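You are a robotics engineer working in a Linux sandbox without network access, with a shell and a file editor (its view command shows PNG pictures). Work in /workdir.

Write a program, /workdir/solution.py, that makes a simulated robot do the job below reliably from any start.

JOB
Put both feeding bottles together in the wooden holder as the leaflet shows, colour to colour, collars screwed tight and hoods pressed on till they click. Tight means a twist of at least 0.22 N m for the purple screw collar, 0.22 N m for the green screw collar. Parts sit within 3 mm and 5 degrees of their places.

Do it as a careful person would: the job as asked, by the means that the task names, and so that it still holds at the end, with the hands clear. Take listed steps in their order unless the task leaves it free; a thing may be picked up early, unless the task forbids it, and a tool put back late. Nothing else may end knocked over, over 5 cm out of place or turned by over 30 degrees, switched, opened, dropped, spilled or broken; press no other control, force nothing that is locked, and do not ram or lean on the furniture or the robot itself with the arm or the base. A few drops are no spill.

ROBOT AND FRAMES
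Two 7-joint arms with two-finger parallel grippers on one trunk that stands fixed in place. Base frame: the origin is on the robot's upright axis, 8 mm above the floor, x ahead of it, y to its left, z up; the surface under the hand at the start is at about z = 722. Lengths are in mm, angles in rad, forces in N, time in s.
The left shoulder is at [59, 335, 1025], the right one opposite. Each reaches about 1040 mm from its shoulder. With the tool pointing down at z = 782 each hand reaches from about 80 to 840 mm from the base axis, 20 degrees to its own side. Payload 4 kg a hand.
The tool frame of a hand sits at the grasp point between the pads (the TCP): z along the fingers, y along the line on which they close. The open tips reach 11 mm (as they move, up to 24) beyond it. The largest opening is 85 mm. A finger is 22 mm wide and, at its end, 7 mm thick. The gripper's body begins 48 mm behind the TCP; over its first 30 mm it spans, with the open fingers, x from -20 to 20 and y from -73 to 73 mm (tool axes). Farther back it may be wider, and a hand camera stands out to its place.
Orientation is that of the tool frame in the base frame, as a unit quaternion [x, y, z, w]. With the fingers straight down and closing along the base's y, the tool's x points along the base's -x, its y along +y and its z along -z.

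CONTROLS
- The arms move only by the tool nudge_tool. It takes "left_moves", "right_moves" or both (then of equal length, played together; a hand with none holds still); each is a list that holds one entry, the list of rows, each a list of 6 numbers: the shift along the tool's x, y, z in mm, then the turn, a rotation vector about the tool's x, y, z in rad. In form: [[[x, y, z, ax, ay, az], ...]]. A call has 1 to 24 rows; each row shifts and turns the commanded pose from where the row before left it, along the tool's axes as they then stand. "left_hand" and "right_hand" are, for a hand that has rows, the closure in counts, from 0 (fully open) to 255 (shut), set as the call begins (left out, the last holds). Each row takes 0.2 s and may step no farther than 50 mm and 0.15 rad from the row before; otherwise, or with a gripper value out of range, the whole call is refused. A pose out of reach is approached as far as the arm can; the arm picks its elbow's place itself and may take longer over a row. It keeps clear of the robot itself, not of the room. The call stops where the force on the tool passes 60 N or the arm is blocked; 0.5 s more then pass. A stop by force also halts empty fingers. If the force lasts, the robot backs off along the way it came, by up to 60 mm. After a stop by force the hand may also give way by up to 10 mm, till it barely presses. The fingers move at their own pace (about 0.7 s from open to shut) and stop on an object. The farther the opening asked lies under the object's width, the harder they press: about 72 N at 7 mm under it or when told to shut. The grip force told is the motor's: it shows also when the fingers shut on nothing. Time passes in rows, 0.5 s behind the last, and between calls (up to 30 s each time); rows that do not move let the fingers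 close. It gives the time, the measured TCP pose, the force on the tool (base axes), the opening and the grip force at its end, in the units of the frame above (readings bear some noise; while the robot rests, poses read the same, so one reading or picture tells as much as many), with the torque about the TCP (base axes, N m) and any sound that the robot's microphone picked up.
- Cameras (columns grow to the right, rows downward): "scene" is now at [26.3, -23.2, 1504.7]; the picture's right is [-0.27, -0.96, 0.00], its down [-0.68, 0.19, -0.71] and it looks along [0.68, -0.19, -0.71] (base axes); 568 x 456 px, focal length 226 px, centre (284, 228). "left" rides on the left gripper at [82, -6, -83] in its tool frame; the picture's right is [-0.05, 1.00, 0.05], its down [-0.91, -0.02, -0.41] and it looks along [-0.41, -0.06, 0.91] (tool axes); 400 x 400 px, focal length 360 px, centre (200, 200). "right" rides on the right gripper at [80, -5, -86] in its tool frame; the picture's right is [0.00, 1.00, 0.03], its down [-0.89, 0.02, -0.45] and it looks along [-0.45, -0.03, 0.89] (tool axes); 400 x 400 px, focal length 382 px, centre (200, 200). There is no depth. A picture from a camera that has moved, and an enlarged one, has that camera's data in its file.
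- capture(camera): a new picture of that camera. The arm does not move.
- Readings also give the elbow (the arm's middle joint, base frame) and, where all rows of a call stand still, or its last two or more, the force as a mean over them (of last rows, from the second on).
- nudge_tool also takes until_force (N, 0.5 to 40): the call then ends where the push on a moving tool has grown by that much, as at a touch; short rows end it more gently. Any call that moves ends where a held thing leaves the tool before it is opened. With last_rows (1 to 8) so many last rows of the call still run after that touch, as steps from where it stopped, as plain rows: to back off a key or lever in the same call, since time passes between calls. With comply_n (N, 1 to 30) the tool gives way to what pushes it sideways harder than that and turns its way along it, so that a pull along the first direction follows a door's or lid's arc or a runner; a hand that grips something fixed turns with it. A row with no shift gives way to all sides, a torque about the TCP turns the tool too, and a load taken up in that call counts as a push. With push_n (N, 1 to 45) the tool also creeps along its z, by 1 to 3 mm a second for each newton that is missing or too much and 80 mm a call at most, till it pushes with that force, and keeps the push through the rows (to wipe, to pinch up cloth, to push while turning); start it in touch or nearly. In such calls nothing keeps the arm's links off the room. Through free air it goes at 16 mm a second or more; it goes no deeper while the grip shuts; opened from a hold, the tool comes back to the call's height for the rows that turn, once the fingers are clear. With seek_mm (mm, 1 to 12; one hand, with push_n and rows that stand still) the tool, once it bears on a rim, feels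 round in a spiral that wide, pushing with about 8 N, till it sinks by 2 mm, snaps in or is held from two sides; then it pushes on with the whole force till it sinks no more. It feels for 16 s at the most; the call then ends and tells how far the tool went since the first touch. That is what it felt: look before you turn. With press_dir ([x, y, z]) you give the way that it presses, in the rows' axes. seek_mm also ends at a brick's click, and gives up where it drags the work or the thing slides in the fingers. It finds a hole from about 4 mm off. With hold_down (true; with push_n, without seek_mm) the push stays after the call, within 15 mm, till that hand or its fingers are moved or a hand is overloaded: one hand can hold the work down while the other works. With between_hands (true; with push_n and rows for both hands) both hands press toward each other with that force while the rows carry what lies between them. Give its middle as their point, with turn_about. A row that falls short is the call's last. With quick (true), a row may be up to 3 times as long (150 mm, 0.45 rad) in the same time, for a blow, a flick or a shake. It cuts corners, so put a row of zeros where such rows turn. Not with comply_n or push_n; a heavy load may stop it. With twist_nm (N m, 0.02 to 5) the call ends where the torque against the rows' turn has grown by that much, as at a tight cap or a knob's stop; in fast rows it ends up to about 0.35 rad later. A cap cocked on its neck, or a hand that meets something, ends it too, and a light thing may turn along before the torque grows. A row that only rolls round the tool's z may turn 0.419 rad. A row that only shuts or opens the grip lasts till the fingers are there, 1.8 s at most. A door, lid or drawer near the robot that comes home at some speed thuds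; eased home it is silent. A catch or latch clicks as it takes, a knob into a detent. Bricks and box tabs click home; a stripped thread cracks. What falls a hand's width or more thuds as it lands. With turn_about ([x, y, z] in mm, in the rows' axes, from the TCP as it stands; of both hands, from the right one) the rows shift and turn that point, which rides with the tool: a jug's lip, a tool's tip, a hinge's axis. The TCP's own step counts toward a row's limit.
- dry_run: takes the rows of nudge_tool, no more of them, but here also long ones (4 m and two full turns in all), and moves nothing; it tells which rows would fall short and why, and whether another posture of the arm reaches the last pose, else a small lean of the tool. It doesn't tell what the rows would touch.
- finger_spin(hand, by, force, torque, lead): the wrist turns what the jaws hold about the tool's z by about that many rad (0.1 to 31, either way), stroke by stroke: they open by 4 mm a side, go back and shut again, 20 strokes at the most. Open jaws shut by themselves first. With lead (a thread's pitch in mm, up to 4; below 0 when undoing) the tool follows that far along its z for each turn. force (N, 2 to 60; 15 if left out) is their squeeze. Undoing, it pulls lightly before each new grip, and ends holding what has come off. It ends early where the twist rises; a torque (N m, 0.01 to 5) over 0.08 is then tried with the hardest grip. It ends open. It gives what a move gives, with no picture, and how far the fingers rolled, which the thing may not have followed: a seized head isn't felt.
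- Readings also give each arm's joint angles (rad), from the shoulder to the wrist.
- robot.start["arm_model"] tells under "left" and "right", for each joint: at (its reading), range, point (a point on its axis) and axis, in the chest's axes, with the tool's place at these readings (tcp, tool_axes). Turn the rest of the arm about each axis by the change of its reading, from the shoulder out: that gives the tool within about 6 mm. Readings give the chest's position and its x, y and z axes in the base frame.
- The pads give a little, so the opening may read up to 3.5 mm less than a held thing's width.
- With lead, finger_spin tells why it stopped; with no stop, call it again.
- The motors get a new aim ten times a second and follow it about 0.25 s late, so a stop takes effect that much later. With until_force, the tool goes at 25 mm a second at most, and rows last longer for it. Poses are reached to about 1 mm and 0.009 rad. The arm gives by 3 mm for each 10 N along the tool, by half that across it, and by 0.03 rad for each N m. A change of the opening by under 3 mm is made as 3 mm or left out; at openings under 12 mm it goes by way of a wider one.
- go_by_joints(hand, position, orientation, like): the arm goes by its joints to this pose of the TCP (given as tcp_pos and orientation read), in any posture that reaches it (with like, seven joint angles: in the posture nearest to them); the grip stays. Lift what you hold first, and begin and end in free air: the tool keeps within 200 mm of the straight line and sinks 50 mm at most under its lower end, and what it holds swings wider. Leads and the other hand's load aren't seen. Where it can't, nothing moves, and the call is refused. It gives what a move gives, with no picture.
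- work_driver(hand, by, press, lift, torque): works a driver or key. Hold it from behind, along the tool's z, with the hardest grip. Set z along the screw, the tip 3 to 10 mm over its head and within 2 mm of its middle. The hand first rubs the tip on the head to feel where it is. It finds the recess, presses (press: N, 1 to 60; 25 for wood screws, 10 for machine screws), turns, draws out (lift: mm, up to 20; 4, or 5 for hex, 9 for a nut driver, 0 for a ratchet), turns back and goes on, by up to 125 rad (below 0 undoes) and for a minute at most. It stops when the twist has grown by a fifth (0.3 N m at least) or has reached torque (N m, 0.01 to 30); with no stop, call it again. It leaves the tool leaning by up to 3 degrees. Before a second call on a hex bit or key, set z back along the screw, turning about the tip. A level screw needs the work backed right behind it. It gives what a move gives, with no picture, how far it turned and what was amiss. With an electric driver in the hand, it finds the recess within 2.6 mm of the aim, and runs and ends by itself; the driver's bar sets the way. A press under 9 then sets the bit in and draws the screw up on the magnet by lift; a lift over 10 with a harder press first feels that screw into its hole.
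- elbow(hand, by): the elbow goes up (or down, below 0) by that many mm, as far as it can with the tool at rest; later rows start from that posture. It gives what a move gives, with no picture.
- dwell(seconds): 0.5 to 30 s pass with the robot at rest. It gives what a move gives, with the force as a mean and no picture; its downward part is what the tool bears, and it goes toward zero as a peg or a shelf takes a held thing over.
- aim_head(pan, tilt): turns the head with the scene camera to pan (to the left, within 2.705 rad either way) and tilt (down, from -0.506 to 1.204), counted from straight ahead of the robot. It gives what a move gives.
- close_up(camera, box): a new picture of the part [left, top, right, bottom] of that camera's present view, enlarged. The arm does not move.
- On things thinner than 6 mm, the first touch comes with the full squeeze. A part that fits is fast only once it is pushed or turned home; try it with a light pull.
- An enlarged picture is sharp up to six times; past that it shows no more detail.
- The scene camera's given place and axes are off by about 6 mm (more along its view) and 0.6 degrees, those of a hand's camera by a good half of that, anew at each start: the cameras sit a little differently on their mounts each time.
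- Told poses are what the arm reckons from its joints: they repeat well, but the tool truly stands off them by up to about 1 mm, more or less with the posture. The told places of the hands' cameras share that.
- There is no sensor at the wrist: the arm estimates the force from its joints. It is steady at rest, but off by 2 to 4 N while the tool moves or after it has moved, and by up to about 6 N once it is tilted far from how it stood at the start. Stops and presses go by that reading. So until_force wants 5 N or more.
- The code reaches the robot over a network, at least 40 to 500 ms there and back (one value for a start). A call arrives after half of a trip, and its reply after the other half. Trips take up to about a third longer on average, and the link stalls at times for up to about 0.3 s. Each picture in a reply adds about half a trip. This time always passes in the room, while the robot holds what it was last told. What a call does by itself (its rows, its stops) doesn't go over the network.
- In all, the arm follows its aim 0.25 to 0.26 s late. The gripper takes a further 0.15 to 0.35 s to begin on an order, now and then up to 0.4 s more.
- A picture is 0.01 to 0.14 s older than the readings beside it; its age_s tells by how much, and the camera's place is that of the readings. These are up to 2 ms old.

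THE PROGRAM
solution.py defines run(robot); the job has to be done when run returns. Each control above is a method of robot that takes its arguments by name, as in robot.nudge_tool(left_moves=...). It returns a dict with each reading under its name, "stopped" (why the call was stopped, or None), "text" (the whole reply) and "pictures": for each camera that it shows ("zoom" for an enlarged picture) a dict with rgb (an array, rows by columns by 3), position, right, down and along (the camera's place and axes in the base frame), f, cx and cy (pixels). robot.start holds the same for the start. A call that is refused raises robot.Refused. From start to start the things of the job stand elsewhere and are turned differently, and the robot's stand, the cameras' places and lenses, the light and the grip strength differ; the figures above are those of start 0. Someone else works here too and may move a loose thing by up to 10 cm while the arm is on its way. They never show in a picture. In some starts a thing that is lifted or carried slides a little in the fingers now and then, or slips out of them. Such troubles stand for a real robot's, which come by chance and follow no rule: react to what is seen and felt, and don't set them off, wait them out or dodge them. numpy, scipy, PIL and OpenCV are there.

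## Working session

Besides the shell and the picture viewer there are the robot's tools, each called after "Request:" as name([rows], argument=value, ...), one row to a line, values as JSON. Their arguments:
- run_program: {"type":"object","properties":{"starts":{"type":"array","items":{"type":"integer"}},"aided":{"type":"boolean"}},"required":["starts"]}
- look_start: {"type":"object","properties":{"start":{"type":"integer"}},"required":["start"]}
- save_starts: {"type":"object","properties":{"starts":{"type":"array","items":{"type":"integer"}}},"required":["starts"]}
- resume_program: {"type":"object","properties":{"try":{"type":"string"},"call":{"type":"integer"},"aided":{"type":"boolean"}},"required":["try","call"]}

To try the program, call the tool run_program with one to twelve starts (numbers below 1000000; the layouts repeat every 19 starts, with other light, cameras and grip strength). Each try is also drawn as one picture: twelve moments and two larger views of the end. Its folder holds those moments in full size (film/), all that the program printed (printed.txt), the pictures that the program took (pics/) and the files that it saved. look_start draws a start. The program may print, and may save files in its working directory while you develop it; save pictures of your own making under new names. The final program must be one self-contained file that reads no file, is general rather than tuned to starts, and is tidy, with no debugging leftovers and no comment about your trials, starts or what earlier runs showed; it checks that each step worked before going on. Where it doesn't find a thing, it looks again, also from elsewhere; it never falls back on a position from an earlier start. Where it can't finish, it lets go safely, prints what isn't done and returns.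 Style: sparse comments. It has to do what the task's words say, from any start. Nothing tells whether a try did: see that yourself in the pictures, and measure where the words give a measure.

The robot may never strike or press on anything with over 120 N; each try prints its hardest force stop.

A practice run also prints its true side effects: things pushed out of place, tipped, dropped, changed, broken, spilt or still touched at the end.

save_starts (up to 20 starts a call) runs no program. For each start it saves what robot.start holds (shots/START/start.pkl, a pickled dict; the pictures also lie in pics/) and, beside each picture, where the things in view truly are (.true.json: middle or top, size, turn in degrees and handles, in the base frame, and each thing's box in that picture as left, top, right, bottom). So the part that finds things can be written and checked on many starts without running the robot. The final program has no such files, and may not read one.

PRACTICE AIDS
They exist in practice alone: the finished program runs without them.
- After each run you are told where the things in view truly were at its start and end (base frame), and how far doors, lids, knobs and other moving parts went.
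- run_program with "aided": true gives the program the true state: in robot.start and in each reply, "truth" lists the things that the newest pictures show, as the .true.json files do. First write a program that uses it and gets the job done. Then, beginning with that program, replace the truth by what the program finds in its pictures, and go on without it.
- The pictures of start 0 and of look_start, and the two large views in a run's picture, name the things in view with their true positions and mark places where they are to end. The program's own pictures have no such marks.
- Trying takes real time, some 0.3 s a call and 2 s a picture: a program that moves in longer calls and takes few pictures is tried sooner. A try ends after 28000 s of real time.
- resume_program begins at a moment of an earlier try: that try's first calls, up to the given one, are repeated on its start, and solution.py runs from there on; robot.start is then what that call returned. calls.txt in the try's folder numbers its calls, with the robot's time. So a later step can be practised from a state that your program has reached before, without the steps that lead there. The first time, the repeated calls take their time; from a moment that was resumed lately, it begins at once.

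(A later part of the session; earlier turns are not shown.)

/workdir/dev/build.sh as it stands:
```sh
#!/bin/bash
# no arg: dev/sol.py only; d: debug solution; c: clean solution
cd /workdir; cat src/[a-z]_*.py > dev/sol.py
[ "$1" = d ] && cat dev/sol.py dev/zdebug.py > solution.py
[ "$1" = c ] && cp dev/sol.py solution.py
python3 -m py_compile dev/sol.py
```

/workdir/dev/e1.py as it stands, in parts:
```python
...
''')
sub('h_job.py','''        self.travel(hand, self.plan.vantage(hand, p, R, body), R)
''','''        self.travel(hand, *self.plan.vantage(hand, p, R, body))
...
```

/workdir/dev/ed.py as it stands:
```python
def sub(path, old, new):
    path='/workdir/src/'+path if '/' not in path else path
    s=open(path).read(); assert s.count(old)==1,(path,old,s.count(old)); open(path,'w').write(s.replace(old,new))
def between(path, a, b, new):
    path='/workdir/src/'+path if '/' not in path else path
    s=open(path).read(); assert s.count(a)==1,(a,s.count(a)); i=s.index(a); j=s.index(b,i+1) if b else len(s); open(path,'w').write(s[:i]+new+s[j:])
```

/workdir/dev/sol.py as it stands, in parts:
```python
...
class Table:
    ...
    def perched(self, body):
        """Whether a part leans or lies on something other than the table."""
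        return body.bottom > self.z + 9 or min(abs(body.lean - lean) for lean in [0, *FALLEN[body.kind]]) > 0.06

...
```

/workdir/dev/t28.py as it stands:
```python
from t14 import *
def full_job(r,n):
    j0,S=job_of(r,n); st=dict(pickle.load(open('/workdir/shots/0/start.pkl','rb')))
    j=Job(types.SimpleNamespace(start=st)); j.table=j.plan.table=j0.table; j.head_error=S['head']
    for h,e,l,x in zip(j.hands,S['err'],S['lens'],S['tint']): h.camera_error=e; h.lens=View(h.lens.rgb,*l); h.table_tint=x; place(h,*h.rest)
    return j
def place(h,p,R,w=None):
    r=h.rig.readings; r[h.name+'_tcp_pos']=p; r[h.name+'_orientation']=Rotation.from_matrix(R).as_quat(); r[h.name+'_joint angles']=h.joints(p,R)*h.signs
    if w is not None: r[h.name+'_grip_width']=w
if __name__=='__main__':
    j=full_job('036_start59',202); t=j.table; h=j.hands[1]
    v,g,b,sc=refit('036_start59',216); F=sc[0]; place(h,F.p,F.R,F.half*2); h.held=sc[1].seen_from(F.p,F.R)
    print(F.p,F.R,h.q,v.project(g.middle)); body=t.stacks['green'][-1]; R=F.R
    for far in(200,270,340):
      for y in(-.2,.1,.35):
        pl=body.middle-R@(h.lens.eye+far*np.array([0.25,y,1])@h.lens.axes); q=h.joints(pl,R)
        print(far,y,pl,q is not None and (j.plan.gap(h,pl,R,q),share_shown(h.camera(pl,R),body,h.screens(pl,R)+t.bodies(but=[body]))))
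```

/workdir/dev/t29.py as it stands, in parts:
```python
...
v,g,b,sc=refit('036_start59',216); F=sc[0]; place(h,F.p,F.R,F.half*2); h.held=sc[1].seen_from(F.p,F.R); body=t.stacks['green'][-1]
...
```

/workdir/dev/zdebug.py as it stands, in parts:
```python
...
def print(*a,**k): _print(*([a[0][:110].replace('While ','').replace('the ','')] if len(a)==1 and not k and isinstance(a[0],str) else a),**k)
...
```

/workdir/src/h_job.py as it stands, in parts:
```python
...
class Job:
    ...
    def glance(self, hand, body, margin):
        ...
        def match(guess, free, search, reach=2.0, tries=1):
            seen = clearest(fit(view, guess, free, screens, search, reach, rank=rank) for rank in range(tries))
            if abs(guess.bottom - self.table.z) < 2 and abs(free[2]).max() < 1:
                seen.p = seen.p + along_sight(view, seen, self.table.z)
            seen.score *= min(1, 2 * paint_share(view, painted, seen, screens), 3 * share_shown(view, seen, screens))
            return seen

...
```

```bash
cd /workdir && cat src/f_arm.py src/g_plan.py
```

```text
# ---------------------------------------------------------------- arms

LINKS = (420.8, 314.4, 309.5)
PAD = 11
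PAD_BALLS = 12
# An arm that is held farther than this off its aim counts as blocked.
MOST_GIVE = 38


class Rig:
    """The robot with its latest readings."""

    def __init__(self, robot):
        self.robot, self.readings = robot, robot.start

    def call(self, control, **arguments):
        try:
            reply = getattr(self.robot, control)(**arguments)
        except self.robot.Refused as refusal:
            raise Refusal(f"{control} was refused: {refusal}") from None
        if "left_tcp_pos" in reply:
            self.readings = reply
        return reply


class Hand:
    """One arm. `held` is the body in its fingers, in the tool's frame."""

    def __init__(self, rig, name):
        self.rig, self.name, self.side = rig, name, SIDES[name]
        self.shoulder = np.array(rig.readings["chest position"]) + [60, 329 * self.side, 0]
        self.signs = np.array([-self.side, 1, self.side, 1, self.side, 1, self.side])
        self.rest = self.shoulder + [270, 190 * self.side, 35], tool_axes(0.6 * self.side)
        view = View.of(rig.readings["pictures"][name])
        self.lens = View(view.rgb, (view.eye - self.p) @ self.R, view.axes @ self.R, view.f, view.centre)
        self.camera_error, self.table_tint = np.zeros(6), np.zeros(3)
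        self.held = None

    def reading(self, what):
        return np.array(self.rig.readings[f"{self.name}_{what}"], float)

    @property
    def p(self):
        return self.reading("tcp_pos")

    @property
    def R(self):
        return Rotation.from_quat(self.reading("orientation")).as_matrix()

    @property
    def q(self):
        return self.reading("joint angles") * self.signs

    @property
    def opening(self):
        return float(self.reading("grip_width"))

    @property
    def grips(self):
        return self.reading("grip_force") > 0.7

    @property
    def load(self):
        return self.held.carried(self.p, self.R)

    @property
    def load_tilt(self):
        return float(np.arctan2(self.held.axis[0], -self.held.axis[2]))

    def joints(self, p, R, like=np.zeros(7)):
        """The joint angles for a pose with the elbow up and the forearm rolled as in `like`, or None."""
        upper, fore, hand = LINKS
        wrist = p - R[:, 2] * hand - self.shoulder
        bend = (wrist @ wrist - upper ** 2 - fore ** 2) / (2 * upper * fore)
        if not -0.75 < bend < 0.93 or wrist[0] < 120:
            return None
        elbow = np.arccos(bend)
        lift = angle(wrist, UP) - np.arcsin(fore * np.sin(elbow) / length(wrist))
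        M = (turn(UP * heading(wrist)) @ turn([0, lift + elbow, 0])).T @ R
        roll = like[4] + wrap(2 * (heading(M[:, 2]) - like[4])) / 2
        M = turn(-UP * roll) @ M
        q = np.array([heading(wrist), lift, 0, elbow, roll, np.arctan2(M[0, 2], M[2, 2]),
                      np.arctan2(-M[1, 0], -M[1, 1])])
        return q if abs(q[5]) < 1.95 and (abs(q[6]) < 2.85 or like.any()) else None

    def chain(self, q):
        """The shoulder, elbow, wrist and TCP at these joint angles, and the tool's axes."""
        points, R = [self.shoulder], np.eye(3)
        for k, link in enumerate(LINKS):
            R = R @ turn(UP * q[2 * k]) @ turn([0, q[2 * k + 1], 0])
            points.append(points[-1] + R[:, 2] * link)
        return np.array(points), R @ turn(UP * (q[6] + np.pi))

    def balls(self, p, R, q, opening):
        """Balls (x, y, z, radius) that fill the finger pads, then the rest of the hand and the arm."""
        half, tip = opening / 2, tip_reach(opening)
        finger = np.array([(6, half + 4, tip - 5, 5.5), (5, half + 7, tip - 15, 8), (5, half + 7, tip - 29, 8),
                           (8, half + 10, tip - 44, 10), (7, half + 25, tip - 53, 11),
                           (7, half / 2 + 44, tip - 77, 12), (7, 62, tip - 101, 12), (0, 13, -71, 21)])
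        fingers = (finger[:, None] * [[1, 1, 1, 1], [-1, 1, 1, 1], [1, -1, 1, 1], [-1, -1, 1, 1]]).reshape(-1, 4)
        camera = self.lens.eye - 17 * self.lens.axes[2]
        balls = np.vstack([fingers, [(*camera, 24), (-45, 0, -106, 28), (58, 20, -160, 32), (58, -20, -160, 32)],
                           [(0, 0, z, 45) for z in (-135, -190, -250)]])
        balls[:, :3] = p + balls[:, :3] @ R.T
        joints = self.chain(q)[0]
        arm = np.vstack([np.linspace(joints[0], joints[1], 7), np.linspace(joints[1], joints[2], 7)])
        return np.vstack([balls, np.c_[arm, np.full(len(arm), 58)]])

    def present_balls(self):
        return self.balls(self.p, self.R, self.q, self.opening)

    def nudge(self, rows, **options):
        for first in range(0, len(rows), 24):
            moves = {f"{self.name}_moves": [np.array(rows[first:first + 24], float).tolist()]}
            reply = self.rig.call("nudge_tool", **moves, **options)
            if reply["stopped"]:
                break
        return reply

    def follow(self, poses, **options):
        path = [(self.p, self.R), *poses]
        return self.nudge([[*(b - a) @ A, *turn_of(A.T @ B)] for (a, A), (b, B) in zip(path, path[1:])], **options)

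    def move(self, p, R=None, step=30.0, **options):
        """A straight move in rows of at most `step` mm."""
        p0, R0 = self.p, self.R
        w = np.zeros(3) if R is None else turn_of(R @ R0.T)
        n = int(max(length(p - p0) / step, length(w) / 0.12)) + 1
        return self.follow([(p0 + (p - p0) * k / n, turn(w * k / n) @ R0) for k in range(1, n + 1)], **options)

    def settle(self, p, R):
        """A straight move that is repeated till the tool is just there."""
        for _ in range(3):
            if self.move(p, R)["stopped"]:
                raise Trouble(f"the {self.name} hand was stopped on its way")
            if length(self.p - p) < 0.5:
                break

    def swing_to(self, p, R, q):
        """Goes by the joints to a pose and a posture; in several legs if it is refused in one."""
        def leg(place, axes, posture):
            reply = self.rig.call("go_by_joints", hand=self.name, position=place.tolist(),
                                  orientation=Rotation.from_matrix(axes).as_quat().tolist(),
                                  like=(posture * self.signs).tolist())
            if reply["stopped"] or length(self.p - place) > 15:
                raise Trouble(f"the {self.name} hand was stopped on its way: {reply['stopped']}")

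        try:
            leg(p, R, q)
        except Refusal:
            for between in np.linspace(self.q, q, 6)[1:-1]:
                joints, axes = self.chain(between)
                with contextlib.suppress(Refusal):
                    leg(joints[-1], axes, between)
            leg(p, R, q)

    def grip(self, opening):
        for _ in range(3):
            if not self.nudge([np.zeros(6)] * 3, **{f"{self.name}_hand": counts(opening)})["stopped"]:
                break

    def press(self, force):
        """Pushes straight down with a force, or till something snaps. Gives the way back and whether it did."""
        height, idle = self.p[2], self.reading("contact_force")[2]
        depth, push, stiffness, snapped = 0.0, 0.0, 2.6, False
        while push < force - 3 and not snapped:
            step = min((force - push) / stiffness, MOST_GIVE - max(idle, 0) - depth + height - self.p[2])
            if step < 1:
                break
            reply = self.move(self.p - UP * step, step=4)
            snapped = any(sound in str(reply.get("heard")) for sound in ("snap", "click"))
            if reply["stopped"]:
                return np.zeros(3), snapped
            gain = self.reading("contact_force")[2] - idle - push
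            depth, push, stiffness = depth + step, push + gain, np.clip(gain / step, 1.4, 5)
            if height - self.p[2] > 18:
                break
        return UP * depth, snapped

    def camera(self, p, R):
        lens = self.lens
        return View(lens.rgb, p + R @ lens.eye, lens.axes @ R.T, lens.f, lens.centre).corrected(self.camera_error)

    def screens(self, p, R):
        """What of the hand hides things from its camera."""
        return [Fingers(p, R, self.opening)] + ([self.held.carried(p, R)] if self.held else [])

    def look(self, body=None, margin=0.0):
        """A picture, enlarged to a body and a margin round it."""
        if body is None:
            picture = self.rig.call("capture", camera=self.name)["pictures"][self.name]
        else:
            view = self.camera(self.p, self.R)
            pixels = np.clip(view.project(body.surface), 0, view.size)
            side = np.ptp(pixels, axis=0).max() + 2 * margin / view.mm_per_pixel(body.middle)
            side = int(np.clip(side, view.size.min() / 6, view.size.min()))
            corner = np.clip((pixels.min(axis=0) + pixels.max(axis=0) - side) / 2, 0, view.size - side).astype(int)
            box = [*corner.tolist(), *(corner + side).tolist()]
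            picture = self.rig.call("close_up", camera=self.name, box=box)["pictures"]["zoom"]
        return View.of(picture).corrected(self.camera_error)


# ---------------------------------------------------------------- planning

# The width at which a part is gripped, and the height on it down to which the fingers reach.
GRIPS = {"bottle": (52, 66), "insert": (22.4, 11.2), "tube": (15, 91), "teat": (27.6, 6),
         "collar": (46.5, 3), "hood": (48, 14)}
# A grip that comes from a part's foot end takes it by its middle, where these have another width.
GIRTHS = {"insert": 35.6, "tube": 8.4}
STEADY_AT = 58
TILTS = (0, 0.15, 0.3, 0.45, 0.6, 0.75, 0.9, 1.05, 1.2, 1.4, 1.9, 2.1, 2.4, 2.75, np.pi,
         -0.2, -0.45, -0.7, -0.9, -1.1, -1.4, -1.9, -2.1, -2.4, -2.75)
# How much wider than a part the fingers are opened.
SPARE, SNUG = 20, 11


def width_of(body, tilt=0.0):
    return (abs(tilt) > 1.7 and GIRTHS.get(body.kind) or GRIPS[body.kind][0]) * body.scale


def grasp_pose(body, yaw, tilt, low=None):
    """The tool's pose for a grip across the body's axis; yaw and tilt count in the body's frame."""
    R = body.R @ tool_axes(yaw, tilt)
    corner = np.sign(tilt) * PAD * (R[:, 0] - np.cos(2 * tilt) * body.R @ level(yaw))
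    tip = body.at(low or GRIPS[body.kind][1]) + corner if abs(tilt) < 1.7 else body.middle + 6 * R[:, 2]
    tip[2] = max(tip[2], body.bottom + 2 + PAD * abs(R[2, 0]))
    return tip - R[:, 2] * tip_reach(width_of(body, tilt)), R


def lowest_tip(R):
    """From the TCP to where the shut finger tips touch something level."""
    return R[:, 2] * tip_reach(0) - PAD * R[:, 0] * (R[2, 0] > 0.05)


def cheapest(options):
    return min(options, key=lambda option: option[0])


def ball_gap(a, b):
    return float((cdist(a[:, :3], b[:, :3]) - a[:, 3:] - b[:, 3]).min())


class Planner:
    """Chooses hands, grips, viewpoints and paths that are in reach and clear of things."""

    def __init__(self, table, hands):
        self.table, self.hands = table, hands
        self.tried = []

    def other(self, hand):
        return self.hands[hand is self.hands[0]]

    def gap(self, hand, p, R, q, but=()):
        """How far the hand and its load keep off the table, its things and the other arm."""
        balls = hand.balls(p, R, q, hand.opening)
        if hand.held:
            points = hand.held.carried(p, R).surface[::9]
            balls = np.vstack([balls, np.c_[points, np.zeros(len(points))]])
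        return min(self.table.clearance(balls, but), (balls[:, 2] - balls[:, 3]).min() - self.table.z,
                   ball_gap(balls, self.other(hand).present_balls()))

    def clear_poses(self, hand, poses, gap):
        return [(p, R) for p, R in poses if (q := hand.joints(p, R)) is not None and self.gap(hand, p, R, q) > gap]

    def effort(self, hand, body, yaw, tilt, but, rise=70.0, low=None, spare=SPARE):
        """How awkward it is to come down on a body with this grip."""
        p, R = grasp_pose(body, yaw, tilt, low)
        if R[2, 2] > 0.05:
            return np.inf
        q, raised = hand.joints(p, R), hand.joints(p + UP * rise, R)
        if q is None or raised is None:
            return np.inf
        balls = hand.balls(p, R, q, width_of(body, tilt) + spare)
        heights = balls[:, 2] - balls[:, 3]
        gap = min(self.table.clearance(balls, but), heights[PAD_BALLS:].min() - self.table.z)
        if gap < -6 or heights.min() < min(body.bottom, self.table.z):
            return np.inf
        strain = sum(max(0, 0.7 - j[3]) + 3 * max(0, 0.45 - abs(j[5])) for j in (q, raised))
        return strain + 0.12 * abs(q[6]) + 0.2 * abs(q[4]) + max(0, 18 - gap) ** 2 / 80 + 2 * max(0, 2 - gap)

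    def best_yaw(self, hand, body, tilt, but, rise=70.0):
        across = heading(body.R[2])
        ways = [(3 * abs(roll), across + half + roll) for half in (0, np.pi) for roll in (0, -0.2, 0.2, -0.42, 0.42)]
        ways = [(0, yaw) for yaw in HEADINGS] if abs(body.axis[2]) > 0.95 else ways
        return cheapest((cost + self.effort(hand, body, yaw, tilt, but, rise), yaw) for cost, yaw in ways)

    def carry(self, body, goal, beside, rise):
        """The cheapest way to take a body to a goal in one grip: (cost, hand, tilt, yaw there, yaw at the goal)."""
        ways, picks, puts = [], [], []
        for hand, tilt in itertools.product(self.hands, [t for t in TILTS if abs(t) > 1.7 or body.lean < 2.05]):
            hides_tip = body.kind == "tube" and 0.5 < tilt < 1
            failures = sum(h is hand and abs(t - tilt) < 0.25 for h, t in self.tried)
            slant = abs(tilt) + 0.2 * (tilt < 0) + 1.5 * hides_tip + max(0, failures - 1) ** 2 / 2
            pick, yaw = self.best_yaw(hand, body, tilt, [body])
            put, goal_yaw = self.best_yaw(hand, goal, tilt, [body, *beside], rise)
            ways.append((pick + put + slant, hand, tilt, yaw, goal_yaw))
            picks.append(pick + slant / 2)
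            puts.append(put + slant)
        return cheapest(ways), min(picks) + min(puts)

    def stopover(self, body):
        """A bare place to set a body down at for a better grip, as upright as can be, and the way there."""
        options = []
        for lean in [0.95 * (body.lean > 2.05)] * (body.kind != "tube") + FALLEN[body.kind]:
            rest = body.posed(body.p, turn([0, lean, 0]))
            for spot in self.table.free_spots(but=[body])[:12:4]:
                there = rest.posed(rest.p + spot - rest.middle).resting(self.table.z)
                goals = [there.turned(turn(UP * a), spot) for a in (HEADINGS[::3] if 0 < lean < 3 else [0])]
                options += [(*self.carry(body, goal, [], 70)[0], goal) for goal in goals]
                if cheapest(options)[0] < 2 + 2 * body.lean:
                    return cheapest(options)
            if cheapest(options)[0] < 10:
                break
        return cheapest(options)

    def dragging(self, body):
        """How shut finger tips, behind a body or on it, draw it to a freer place: (hand, place, axes, shift)."""
        table, options = self.table, [(np.inf,)]
        for a, behind in itertools.product(HEADINGS[::2], (True, False)):
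            way = level(a)
            places = [body.middle + far * way for far in (15, 50)]
            room = sum(min(45, table.clearance(np.array([[*place, 0]]), [body])) for place in places)
            cost = 0.2 * length(places[1][:2] - [560, 0]) - room - 8 * behind
            back = ((body.middle - body.surface) @ way).max() + 16 if behind else -5
            for hand, tilt, yaw in itertools.product(self.hands, (0, 0.3, 0.6, 0.9), HEADINGS[::3]):
                R, shift = tool_axes(yaw, tilt), (50 + 10 * behind) * way
                p = body.middle - back * way - lowest_tip(R)
                poses = [(place, R, hand.joints(place, R)) for place in (p + 4 * UP, p + 60 * UP, p + shift + 4 * UP)]
                if cost + 8 * tilt > cheapest(options)[0] or any(q is None for _, _, q in poses):
                    continue
                gap = min(table.clearance(hand.balls(*pose, 0), [body]) for pose in poses)
                if gap > -8 and not (behind and min(table.clearance(hand.balls(*pose, 0)) for pose in poses[:2]) < 0):
                    options.append((cost + 8 * tilt + 4 * max(0, 6 - gap), hand, p, R, shift))
        if len(options) == 1 or (body.kind in ("bottle", "tube") and body.lean < 0.3):
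            raise Trouble(f"the {body.kind} is out of reach")
        return cheapest(options)[1:]

    def vantage(self, hand, p, R, body):
        """A pose near (p, R) from which the hand's camera sees as much as it can of a body."""
        others, options = self.table.bodies(but=[body]), [(np.inf,)]
        sideways = [np.zeros(3)] + [level(a) * r for r in (30, 60) for a in HEADINGS[::3]]
        sights = [hand.lens.eye + far * np.array([x, y, 1]) @ hand.lens.axes
                  for x in (-0.25, 0, 0.25) for y in (-0.2, 0.1, 0.35) for far in (200, 270, 340)]
        places = [p + UP * up + side for up in (0, 35, 70, 120) for side in sideways]
        for nod, spin in itertools.product((0, -0.3, -0.6, 0.3), (0, 0.5, -0.5)):
            axes = turn(UP * spin) @ R @ turn([0, nod, 0])
            for place in places + [body.middle - axes @ sight for sight in sights]:
                detour = 0.002 * length(place - p) + 0.7 * abs(nod) + 0.4 * abs(spin)
                q = hand.joints(place, axes) if detour < cheapest(options)[0] else None
                if q is None or self.gap(hand, place, axes, q) < 12:
                    continue
                view = hand.camera(place, axes)
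                end_on = max(0, 0.25 - angle(view.eye - body.middle, body.axis)) * (body.kind in ("bottle", "hood"))
                shown = share_shown(view, body, hand.screens(place, axes) + others)
                options.append((1 - shown + end_on + detour, place, axes))
        if len(options) == 1:
            raise Trouble(f"there is no clear view of the {body.kind}")
        return cheapest(options)[1:]

    def path(self, hand, p, R):
        """Three poses by which the hand gets to (p, R) over whatever stands between, and its posture at the second."""
        def raised(place, axes, z):
            place = at_height(place, max(place[2], z))
            inward = -level(heading(place - axes[:, 2] * LINKS[2] - hand.shoulder))
            places = (place + inward * d for d in (0, 15, -15, 30, -30, 60, -60, 100, 150))
            return next(((v, axes) for v in places if hand.joints(v, axes) is not None), None)

        options = []
        for z in min(p[2], hand.p[2]) + np.arange(0, 330, 30):
            poses = [raised(hand.p, hand.R, 0), raised(hand.p, hand.R, z), raised(p, R, z), (p, R)]
            if None in poses or hand.joints(p, R) is None:
                continue
            qs = [hand.joints(*pose, like) for pose, like in zip(poses, [hand.q] * 2 + [hand.joints(p, R)] * 2)]
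            gaps = []
            for a, b in zip(qs, qs[1:]):
                for q in np.linspace(a, b, int(abs(b - a) @ [25, 20, 0, 15, 8, 8, 3]) + 2):
                    joints, axes = hand.chain(q)
                    gaps.append(self.gap(hand, joints[-1], axes, q))
            if min(gaps) > min(25, gaps[0] - 1, gaps[-1] - 1):
                return *poses[1:], qs[2]
            options.append((-min(gaps), (*poses[1:], qs[2])))
        if not options or cheapest(options)[0] > -3:
            raise Trouble(f"the {hand.name} hand has no clear way")
        return cheapest(options)[1]

    def screwing(self, stack):
        """How a collar is turned, as (hand, first yaw, tilt, stroke), and the other hand's (yaw, tilt) at the bottle."""
        bottle, collar = (b.posed(b.p, np.eye(3)) for b in (stack[0], stack[-1]))
        yaws = np.arange(48) * np.pi / 24

        def grips(hand, body, tilt, rise, low=None):
            for yaw in yaws:
                cost = self.effort(hand, body, yaw, tilt, stack, rise, low, SNUG)
                p, R = grasp_pose(body, yaw, tilt, low)
                balls = hand.balls(p, R, hand.joints(p, R), width_of(body) + SNUG) if cost < 12 else None
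                yield cost, (yaw, tilt), balls

        def crowding(balls, others):
            gap = 15 if balls is None or others is None else ball_gap(balls, others)
            return max(0, 15 - gap) ** 2 / 15

        options = [(np.inf,)]
        for hand in self.hands:
            holds = [g for tilt in (1.1, 1.25, 1.4, 1.55) for g in grips(self.other(hand), bottle, tilt, 130, STEADY_AT)]
            holds = sorted((g for g in holds if g[0] < 12), key=lambda g: g[0]) + [(25, None, None)]
            for tilt in TILTS[:9]:
                turns = list(grips(hand, collar, tilt, 65))
                for cost, hold, holding in holds:
                    if cost + 2 * tilt > cheapest(options)[0]:
                        break
                    costs = [c + crowding(balls, holding) for c, _, balls in turns]
                    for steps in (2, 3, 4, 6, 8, 12, 16, 20, 24):
                        worst = np.max([np.roll(costs, k) for k in range(steps + 1)], axis=0)
                        options.append((cost + worst.min() + 2 * tilt + 10 / steps,
                                        (hand, yaws[np.argmin(worst)], tilt, yaws[steps]), hold))
        if not np.isfinite(cheapest(options)[0]):
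            raise Trouble("the collar is out of reach")
        return cheapest(options)[1:]

    def reach_for(self, body, beside):
        """The handiest way to come down on a body's top: the hand and the tool's axes."""
        over = body.posed(body.top - UP * GRIPS[body.kind][1] * body.scale, np.eye(3))
        options = []
        for hand, tilt in itertools.product(self.hands, TILTS[:7]):
            cost, yaw = self.best_yaw(hand, over, tilt, beside, 45)
            options.append((cost + 2 * tilt, hand, tool_axes(yaw, tilt)))
        if not np.isfinite(cheapest(options)[0]):
            raise Trouble(f"the {body.kind} is out of reach")
        return cheapest(options)[1:]
```

```bash
cd /workdir && cat src/d_find.py; cat dev/t29.py; cat dev/t14.py | head -60
```

```text
# ---------------------------------------------------------------- finding parts

# Log red/green, log blue/green and log brightness, each less that of the leaflet's paper.
TINTS = [("white", 0.02, -0.05, -0.05), ("wood", 0.17, -0.34, -0.36), ("wood", 0.15, -0.46, -0.4),
         ("purple", 0.32, 0.59, -0.6), ("purple", 0.12, 0.33, -0.53), ("blue", -0.56, 0.32, -0.53),
         ("green", -0.74, -0.37, -0.74), ("green", -0.42, -0.2, -0.62)]
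SHADES = [("grey", -0.07, 0.06, -0.3), ("dark", -0.04, 0.06, -1.3)]
PAINTS = {"holder": "wood", "teat": "wood", "insert": "white", "tube": "blue"}
# The leans at which a part comes to rest when it has fallen over.
FALLEN = {"bottle": [1.571], "insert": [1.13, 2.2, np.pi], "tube": [1.534], "teat": [1.876],
          "collar": [1.571, np.pi], "hood": [1.571, np.pi]}
HEADINGS = np.arange(24) * np.pi / 12
ASKEW = freedom((5, 5, 5), (0.1, 0.1, 0.1))


def disc(radius):
    return cv2.getStructuringElement(cv2.MORPH_ELLIPSE, (2 * max(1, int(radius)) + 1,) * 2)


def grown(mask, radius):
    return cv2.dilate(mask.astype(np.uint8), disc(radius)) > 0


def opened(mask, radius):
    return cv2.morphologyEx(mask.astype(np.uint8), cv2.MORPH_OPEN, disc(radius)) > 0


def blobs(mask, least):
    """The pixels (x, y) of each connected patch of at least that area, the largest first."""
    count, labels, stats, _ = cv2.connectedComponentsWithStats(mask.astype(np.uint8))
    large = [k for k in range(1, count) if stats[k, cv2.CC_STAT_AREA] >= least]
    return sorted((np.argwhere(labels == k)[:, ::-1] for k in large), key=len, reverse=True)


def tints(rgb):
    r, g, b = np.log(cv2.GaussianBlur(rgb, (0, 0), 0.8).astype(np.float32) + 8).transpose(2, 0, 1)
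    return np.stack([r - g, b - g, (r + g + b) / 3], axis=-1)


def paints(tint, top, hue_only=False):
    """A mask for each paint. `tint` is a picture less the table top's tint, `top` that tint less the paper's."""
    palette = [("table", *top), ("table", *(top - [0, 0, 0.4]))] + TINTS + SHADES * (not hue_only)
    weights = np.float32([1, 1, 0 if hue_only else 0.1])
    nearest = np.argmin([(tint + np.float32(top - t[1:])) ** 2 @ weights for t in palette], axis=0)
    names = np.array([t[0] for t in palette])
    return {name: (names == name)[nearest] for name in set(names)}


def paint_share(view, painted, body, screens):
    """How much of a body's visible paint shows in the right colour."""
    quads = body.world(body.shape.patches(painted=True))
    facing = np.cross(quads[:, 3] - quads[:, 1], quads[:, 2] - quads[:, 0]).repeat(2, axis=0) / 4
    points = ([[3, 1, 1, 3], [1, 3, 3, 1]] @ quads).reshape(-1, 3) / 8 + 0.3 * unit(facing)
    areas = np.sum(facing * unit(view.eye - points), axis=1) - 0.1 * np.linalg.norm(facing, axis=1)
    seen = (areas > 0) & view.shows(view.project(points))
    for screen in (body, *screens):
        seen &= ~screen.hides(points, view.eye)
    x, y = (view.project(points[seen]) + 0.5).astype(int).T
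    return (areas[seen] @ painted[PAINTS.get(body.kind, body.colour)][y, x] + 25) / (areas[seen].sum() + 25)


class Sighting:
    """A view of the table with its pixels sorted by colour."""

    def __init__(self, view, table):
        self.view, self.table = view, table
        tint, bare = tints(view.rgb), table.bare_points()
        self.bare = bare[view.shows(view.project(bare))]
        self.tint = tint - np.median(self.sample(tint, self.bare), axis=0)
        self.painted = paints(self.tint, table.tint)
        self.grain = view.mm_per_pixel(self.bare.mean(axis=0))

    def sample(self, image, points):
        x, y = np.moveaxis(np.clip(self.view.project(points) + 0.5, 0, self.view.size - 1).astype(int), -1, 0)
        return image[y, x]

    def top_tint(self):
        """The table top's tint less that of the leaflet, which is the largest pale thing on it."""
        tint = self.sample(self.tint, self.bare)
        pale = tint[(tint[:, 0] > 0.06) & (abs(tint[:, 1] + 0.2) < 0.23) & (tint[:, 2] > 0.1)]
        return -np.median(pale, axis=0) if len(pale) > 80 else self.table.tint

    def covered(self, bodies):
        mask = np.zeros(self.tint.shape[:2], bool)
        for body in bodies:
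            mask |= self.view.mask(body)
        return mask

    def paint_area(self, body):
        return self.painted[PAINTS.get(body.kind, body.colour)][self.view.mask(body, True)].sum() * self.grain ** 2

    def rim(self):
        """The outline of the table top."""
        top = blobs(opened(self.painted["table"], 8 / self.grain), 1)[0]
        return self.view.on_plane(cv2.convexHull(top.astype(np.int32))[:, 0], self.table.z)[:, :2].astype(np.float32)

    def paper(self):
        """Where the leaflet is, whose pictures look like the parts."""
        table, mask = self.table, np.zeros(self.tint.shape[:2], np.uint8)
        for blob in blobs(opened(self.painted["white"], 2 / self.grain), 4000 / self.grain ** 2):
            inside = [p for p in blob[::len(blob) // 1500 + 1] if table.inset(self.view.on_plane(p, table.z)) > 40]
            if len(inside) > 2:
                cv2.fillConvexPoly(mask, cv2.convexHull(np.int32(inside)), 1)
        return mask > 0

    def matched(self, evidence, body, pixel, reach):
        """How well a body's colour agrees with the evidence within `reach` mm of a pixel, and the body there."""
        view, z = self.view, body.middle[2]
        body = body.posed(body.p + view.on_plane(pixel, z) - body.middle)
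        fine = view.mm_per_pixel(body.middle)
        half = int((1.3 * body.span + 6) / fine)
        blank = np.zeros((2 * half + 1, 2 * half + 1, 3), np.uint8)
        inner = View(blank, view.eye, view.axes, view.f, view.centre - pixel + half).mask(body, painted=True)
        around = grown(inner, 5 / fine) & ~grown(inner, 1)
        pattern = inner / (inner.sum() + 1) - 0.5 * around / (around.sum() + 1)
        reach = int(reach / fine)
        window = cv2.getRectSubPix(evidence, (2 * (half + reach) + 1,) * 2, tuple(map(float, pixel)))
        _, merit, _, where = cv2.minMaxLoc(cv2.matchTemplate(window, pattern.astype(np.float32), cv2.TM_CCORR))
        return merit, body.posed(body.p + view.on_plane(pixel + where - reach, z) - body.middle)

    def find(self, wanted, known):
        """Bodies of the wanted sorts, the clearest first. The known ones explain what they cover."""
        table, paper, wanted, found = self.table, self.paper(), list(wanted), []
        covered = grown(self.covered(known) | opened(self.painted["blue"], 20 / self.grain), 2 / self.grain)
        for bar, paint in itertools.product((1.5, 1.25, 1.0, 0.85), ("wood", *COLOURS, "blue", "white")):
            painted = self.painted[paint]
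            for blob in blobs(opened(painted & ~covered, 1), 90 / self.grain ** 2):
                sorts = {s for s in wanted if PAINTS.get(s[0], s[1]) == paint}
                if not sorts or table.inset(self.view.on_plane(blob.mean(axis=0), table.z + 30)) < -30:
                    continue
                evidence = np.where(covered, 0, np.where(painted, 1, -0.6)).astype(np.float32)
                evidence[[0, -1]] = evidence[:, [0, -1]] = 0
                reach = 25 + min(np.ptp(blob, axis=0).max() * self.grain / 2, 60)
                trials = [self.matched(evidence, b, blob.mean(axis=0), reach)
                          for s in sorts for b in table.poses(*s, fallen=bar < 1.5)]
                trials = [(merit, b) for merit, b in trials if merit > bar - 0.6 and table.inset(b.middle) > 0
                          and not self.sample(paper, b.top if b.kind == "holder" else b.p)]
                trials.sort(key=lambda t: 0.3 * (t[1].lean > 0.3) - t[0])
                trials = [(merit, fit(self.view, b, sliding(b, 6, 0.5), known + found, search=6, reach=4))
                          for merit, b in trials[:5]]
                merits = [merit + b.score - 0.12 * (b.lean > 0.3) for merit, b in trials]
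                if trials and max(merits) > bar:
                    body = trials[np.argmax(merits)][1]
                    wanted.remove(body.sort)
                    found.append(body)
                    covered |= grown(self.view.mask(body), 2 / self.grain)
        return found

    def hints(self, kind, colour):
        """Rough poses of a part that may lie anyhow, also on other things: a list for each patch of its colour."""
        table, paint = self.table, PAINTS.get(kind, colour)
        part = Body(kind, UP * table.z, table.scale, colour=colour)
        others = table.bodies(but=[table.holder])
        alike = [b for b in others if PAINTS.get(b.kind, b.colour) == paint or (b.kind == "bottle" and not colour)]
        wood = self.painted["wood"] & grown(self.view.mask(table.holder), 4 / self.grain)
        # The holder is a little redder than a teat.
        wood &= wood.any() and self.tint[..., 0] > np.median(self.tint[wood, 0]) - 0.045
        known = wood | self.paper() | grown(self.covered(alike), 2 / self.grain)
        strange = opened(self.painted[paint] & ~known, 1)
        evidence = np.where(strange, 1, np.where(self.covered(others), 0, -0.6)).astype(np.float32)
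        evidence[[0, -1]] = evidence[:, [0, -1]] = 0
        poses = [body for lean in HEADINGS[:13] for floor in (0, 36, 125)
                 for body in leaning(part, lean, table.z + floor * table.scale)]
        for blob in [b for b in blobs(strange, 90 / self.grain ** 2) if len(b) < 6000 / self.grain ** 2][:4]:
            trials = sorted((self.matched(evidence, b, blob.mean(axis=0), 30) for b in poses), key=lambda t: -t[0])
            if trials[0][0] > 0.3 and table.inset(trials[0][1].middle) > 0:
                yield [body for _, body in trials[:40]]

    def follow_holder(self):
        """The holder, sought round its last place; the bottles in it may hide much of it."""
        table, old = self.table, self.table.holder
        evidence = np.float32(self.painted["wood"]) - self.painted["table"] - 2 * np.float32(self.paper())
        trials = [self.matched(evidence, b, self.view.project(old.middle), 130) for b in table.poses(*old.sort, False)]
        options = []
        for merit, body in sorted(trials, key=lambda t: -t[0])[:5]:
            screens = [b.seen_from(old.p, old.R).carried(body.p, body.R) for b in table.stacked()]
            body = fit(self.view, body, sliding(body, 6, 0.5), screens, search=10, reach=4)
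            options.append((merit + body.score, body))
        return max(options, key=lambda option: option[0])[1]

    def find_stand(self, tubes, screens):
        """The block that these tubes stand in."""
        table, pitch = self.table, SHAPES["stand"].pitch * self.table.scale
        ways = [heading(tubes[1].p - tubes[0].p)] if len(tubes) > 1 else HEADINGS
        guesses = [Body("stand", at_height(tubes[0].p, table.z) + level(a) * pitch, table.scale, turn(UP * a))
                   for a in ways]
        return clearest(fit(self.view, g, sliding(g, 1, 0.5), screens, reach=5) for g in guesses)


def leaning(body, lean, floor):
    """A body at one lean to all sides, resting on a level."""
    body = body.posed(body.p, turn([0, lean, 0])).resting(floor)
    return [body.turned(turn(UP * a), body.p) for a in np.linspace(0, 2 * np.pi, int(body.span * np.sin(lean)) + 2)[1:]]


def wobbled(match, bodies):
    """The best fit that is reached by tipping some fitted bodies to and fro."""
    for by, keep in ((0.3, 4), (0.15, 3), (0.07, 2)):
        bodies = sorted(bodies, key=lambda body: body.score)[-keep:]
        tipped = [b.turned(turn(b.R @ level(a) * by), b.middle) for b in bodies for a in HEADINGS[::6]]
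        bodies += [match(body, ASKEW, search, 3) for body in tipped + bodies for search in (0, 8)]
    return clearest(bodies)


def sliding(body, across, up):
    """The freedom of a body that rests on something level."""
    spins = isinstance(body.shape, Block) or 0.3 < body.lean < 2.8
    return freedom((across, across, up), (0.004, 0.004, 0.1 * spins))
from t28 import *
j=full_job('036_start59',202); t=j.table; h=j.hands[1]
v,g,b,sc=refit('036_start59',216); F=sc[0]; place(h,F.p,F.R,F.half*2); h.held=sc[1].seen_from(F.p,F.R); body=t.stacks['green'][-1]
t0=time.time(); p,R=j.plan.vantage(h,F.p,F.R,body); print(p,R[:,2],share_shown(h.camera(p,R),body,h.screens(p,R)),time.time()-t0)
for n in(235,253,258):
    v,g,b,sc=refit('036_start59',n); t.loose=[g]; s=j.examine(fake(v,sc,h.table_tint),g,22 if n<258 else 8); print(s.score,s.middle-b.middle,s.lean,s.bottom-t.z)
from vt import *
import types,time,sys,os
def job_of(r,n):
    "a Job with the last state before call n"
    ns=[int(f[-8:-4]) for f in glob.glob(rundir(r)+'/state*.pkl')]; t,S=table_of(r,max(k for k in ns if k<=n))
    j=Job.__new__(Job); j.table=t; j.misses=0; j.lost={}; j.staged=None; j.turned=[]; j.fast=[]
    return j,S
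def fake(v,sc,tint): return types.SimpleNamespace(look=lambda *a:v,screens=lambda *a:[s for s in sc if isinstance(s,Fingers)],p=0,R=0,table_tint=tint)
if __name__=='__main__':
    ims=[]
    for n in (209,219,254):
        v,g,b,sc=refit('028_start2',n); j,S=job_of('028_start2',n); j.table.loose=[g]; t0=time.time()
        s=j.examine(fake(v,sc,S['tint'][1]),g,22); print(n,s.score,s.p,s.lean,time.time()-t0)
```

```bash
cd /workdir/dev && cat > /tmp/e.py <<'E'
from ed import *
sub('h_job.py','''            if abs(guess.bottom - self.table.z) < 2 and abs(free[2]).max() < 1:
''','''            if seen.bottom < self.table.z or (guess.bottom < self.table.z + 2 and abs(free[2]).max() < 1):
''')
E
PYTHONPATH=. python3 /tmp/e.py && ./build.sh && cat >> t29.py <<'E'
    print('  guess',g.bottom-t.z,g.lean,t.perched(g))
E
python3 t29.py
```

```text
[ 640.29 -298.2   920.64] [ 0.89  0.   -0.45] 1.0 1.0022070407867432
0.8248669559950763 [ 4.05 -2.96  4.69] 1.548439961908415 -1.0
  guess 0.010363962096448631 1.5339104532812096 False
0.7968497183453607 [ 3.16 -2.23  3.64] 1.5460637842483127 -1.0
  guess 0.025067061025993098 1.5337033666333035 False
0.7405478405192377 [ 3.5  -2.33  2.54] 1.5465222007077037 -1.0
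  guess -4.711836345168308 1.5479689611755334 False
```

```bash
cd /workdir && dev/build.sh d && cat dev/zdebug.py | head -80 && nproc
```

```text
# ======== development only
import pickle, time, traceback
from PIL import Image
np.set_printoptions(precision=2, suppress=True, linewidth=200)
LOG=open('log.txt','w',buffering=1); G={'n':0,'truth':[],'fits':[],'job':None}
def log(*a): print(G['n'],*a,file=LOG)
def flush_fit():
    F=G['fits']
    if F:
        n,v,g,b,sc,T=max(F,key=lambda f:f[3].score); G['fits']=[]
        im=v.rgb.copy()
        for u in outline(v,b,sc)[1]: im[int(u[1]+.5),int(u[0]+.5)]=(255,0,0)
        cv2.putText(im,'%.2f'%b.score,(2,26),0,.45,(255,255,0)); Image.fromarray(im).save('f%04d_%s.png'%(n,b.kind))
        pickle.dump(((v.eye,v.axes,v.f,v.centre),[(x.kind,x.p,x.scale,x.R,x.colour,x.squash) if isinstance(x,Body) else (x.p,x.R,x.half*2) for x in [F[0][2],b,*sc]]),open('f%04d.pkl'%n,'wb'))
        c=[o for o in T if b.kind in o['name'].split()[-1]]
        e=min(((b.middle-o['centre'],o['tilt']) for o in c),key=lambda t:length(t[0]),default='')
        print(n,'   fit',b.kind,'%.2f'%b.score,'(first %.2f of %d)'%(F[0][3].score,len(F)),'p',b.p,'moved',b.p-F[0][2].p,'lean %.3f'%b.lean,'ERR',e,file=LOG)
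_call=Rig.call
def call(self,control,**k):
    flush_fit(); G['n']+=1
    r=_call(self,control,**k)
    if r.get('truth'): G['truth']=r['truth']
    if 'seek_mm' in k: log('   SEEK',[l for l in r['text'].splitlines() if not l.startswith(('left_','right_','chest','clock','head'))])
    if 'twist_nm' in k:
        h='left' if 'left_moves' in k else 'right'; log('   TWIST %.2f'%k['twist_nm'],len(k[h+'_moves'][0]),str(r['stopped'])[11:18],r.get('heard',''),'F',r[h+'_grip_force'],r[h+'_grip_width'],r[h+'_tcp_pos'],r[h+'_contact_force'],r[h+'_ft_torque'][2])
    elif r.get('stopped') or r.get('heard') or 'out of reach' in r['text']:
        h=k.get('hand') or ('left' if 'left_moves' in k else 'right')
        log('   >',control,h,(r.get('stopped') or '')[:70],r.get('heard',''),'SHORT'*('out of reach' in r['text']),r.get(h+'_tcp_pos'),r.get(h+'_contact_force'))
    return r
Rig.call=call
_fit=fit
def fit(view,guess,free,screens=(),*a,**k):
    b=_fit(view,guess,free,screens,*a,**k)
    if view.size[0]==400: G['fits'].append((G['n'],view,guess.posed(guess.p),b,[s.posed(s.p) if isinstance(s,Body) else s for s in screens],G['truth']))
    return b
def short(a):
    if isinstance(a,Hand): return a.name
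    if isinstance(a,Body): return '%s/%s%s^%.2f'%(a.kind,a.colour or '',a.p.round(1),a.lean)
    if isinstance(a,np.ndarray): return str(a.round(1)) if a.ndim==1 else 'R'
    if isinstance(a,(tuple,list)): return '('+' '.join(map(short,a))+')'
    if isinstance(a,float): return '%.2f'%a
    return str(a)
def trace(cls,name,after=None,before=True):
    f=getattr(cls,name)
    def g(self,*a,**k):
        flush_fit()
        if before: log('t=%.0f'%G['job'].rig.readings['clock'],name,*map(short,a))
        try: r=f(self,*a,**k)
        except Exception as t:
            flush_fit()
            if not hasattr(t,'seen'): t.seen=1; log('TROUBLE in',name,t if isinstance(t,Trouble) else traceback.format_exc().replace('\n',' | '))
            raise
        flush_fit()
        if after: log('  ',name,'->',after(self,r,*a))
        return r
    setattr(cls,name,g)
def state(job):
    B=lambda x:x and (x.kind,x.p,x.scale,x.R,x.colour,x.squash); t=job.table
    pickle.dump(dict(tint=[h.table_tint for h in job.hands],fast=[(c,i) for c,s in t.stacks.items() for i,b in enumerate(s) if b in job.fast],err=[h.camera_error for h in job.hands],lens=[(h.lens.eye,h.lens.axes,h.lens.f,h.lens.centre) for h in job.hands],head=job.head_error,top=t.tint,z=t.z,scale=t.scale,rim=t.rim,holder=B(t.holder),stand=B(t.stand),
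        loose=[B(b) for b in t.loose],stacks={c:[B(b) for b in s] for c,s in t.stacks.items()},clutter=np.packbits(t.clutter<0)),open('state%04d.pkl'%G['n'],'wb'))
for n in('pick','put_on','set_down','recover','review','put_aside','drag'): trace(Job,n)
for n in('add','screw','push_home'): trace(Job,n,lambda s,r,*a:state(s))
trace(Job,'calibrate',lambda s,r,*a:(state(s),[h.camera_error*[1,1,1,57,57,57] for h in s.hands],s.head_error*[1,1,1,57,57,57],s.table.z,s.table.scale))
trace(Job,'read_overview',lambda s,r:' '.join(short(b)+':%.2f'%b.score for b in [s.table.holder,s.table.stand,*s.table.loose] if b),False)
trace(Job,'lower',lambda s,r,h,p,*a:'short %.1f off %s F %s'%(r,(h.p-p)[:2],h.reading('contact_force')),False)
trace(Hand,'press',lambda s,r,f:(round(r[0][2],1),r[1],s.p,s.reading('contact_force'),'tip %.1f'%((s.p[2]+s.R[2,2]*24.3-11*abs(s.R[2,0])*(s.R[2,0]>.05)-G['job'].table.z)/G['job'].table.scale-10)),False); trace(Job,'seated',lambda s,r,*a:r,False)
trace(Job,'hunt',lambda s,r,*a:short(r)+':%.2f'%r.score); trace(Strokes,'run_down',lambda s,r,*a:r)
trace(Hand,'grip',lambda s,r,w:'%s asked %.1f got %.1f F %.0f'%(s.name,w,s.opening,s.reading('grip_force')),False)
for n in('stopover','screwing','dragging'): trace(Planner,n,lambda s,r,*a:short(r),False)
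_init=Job.__init__
def init(self,robot): G['job']=self; _init(self,robot)
Job.__init__=init
_print=print
def print(*a,**k): _print(*([a[0][:110].replace('While ','').replace('the ','')] if len(a)==1 and not k and isinstance(a[0],str) else a),**k)
_run=run
def run(robot):
    t0=time.time(); c0=time.process_time()
    try: _run(robot)
2
```

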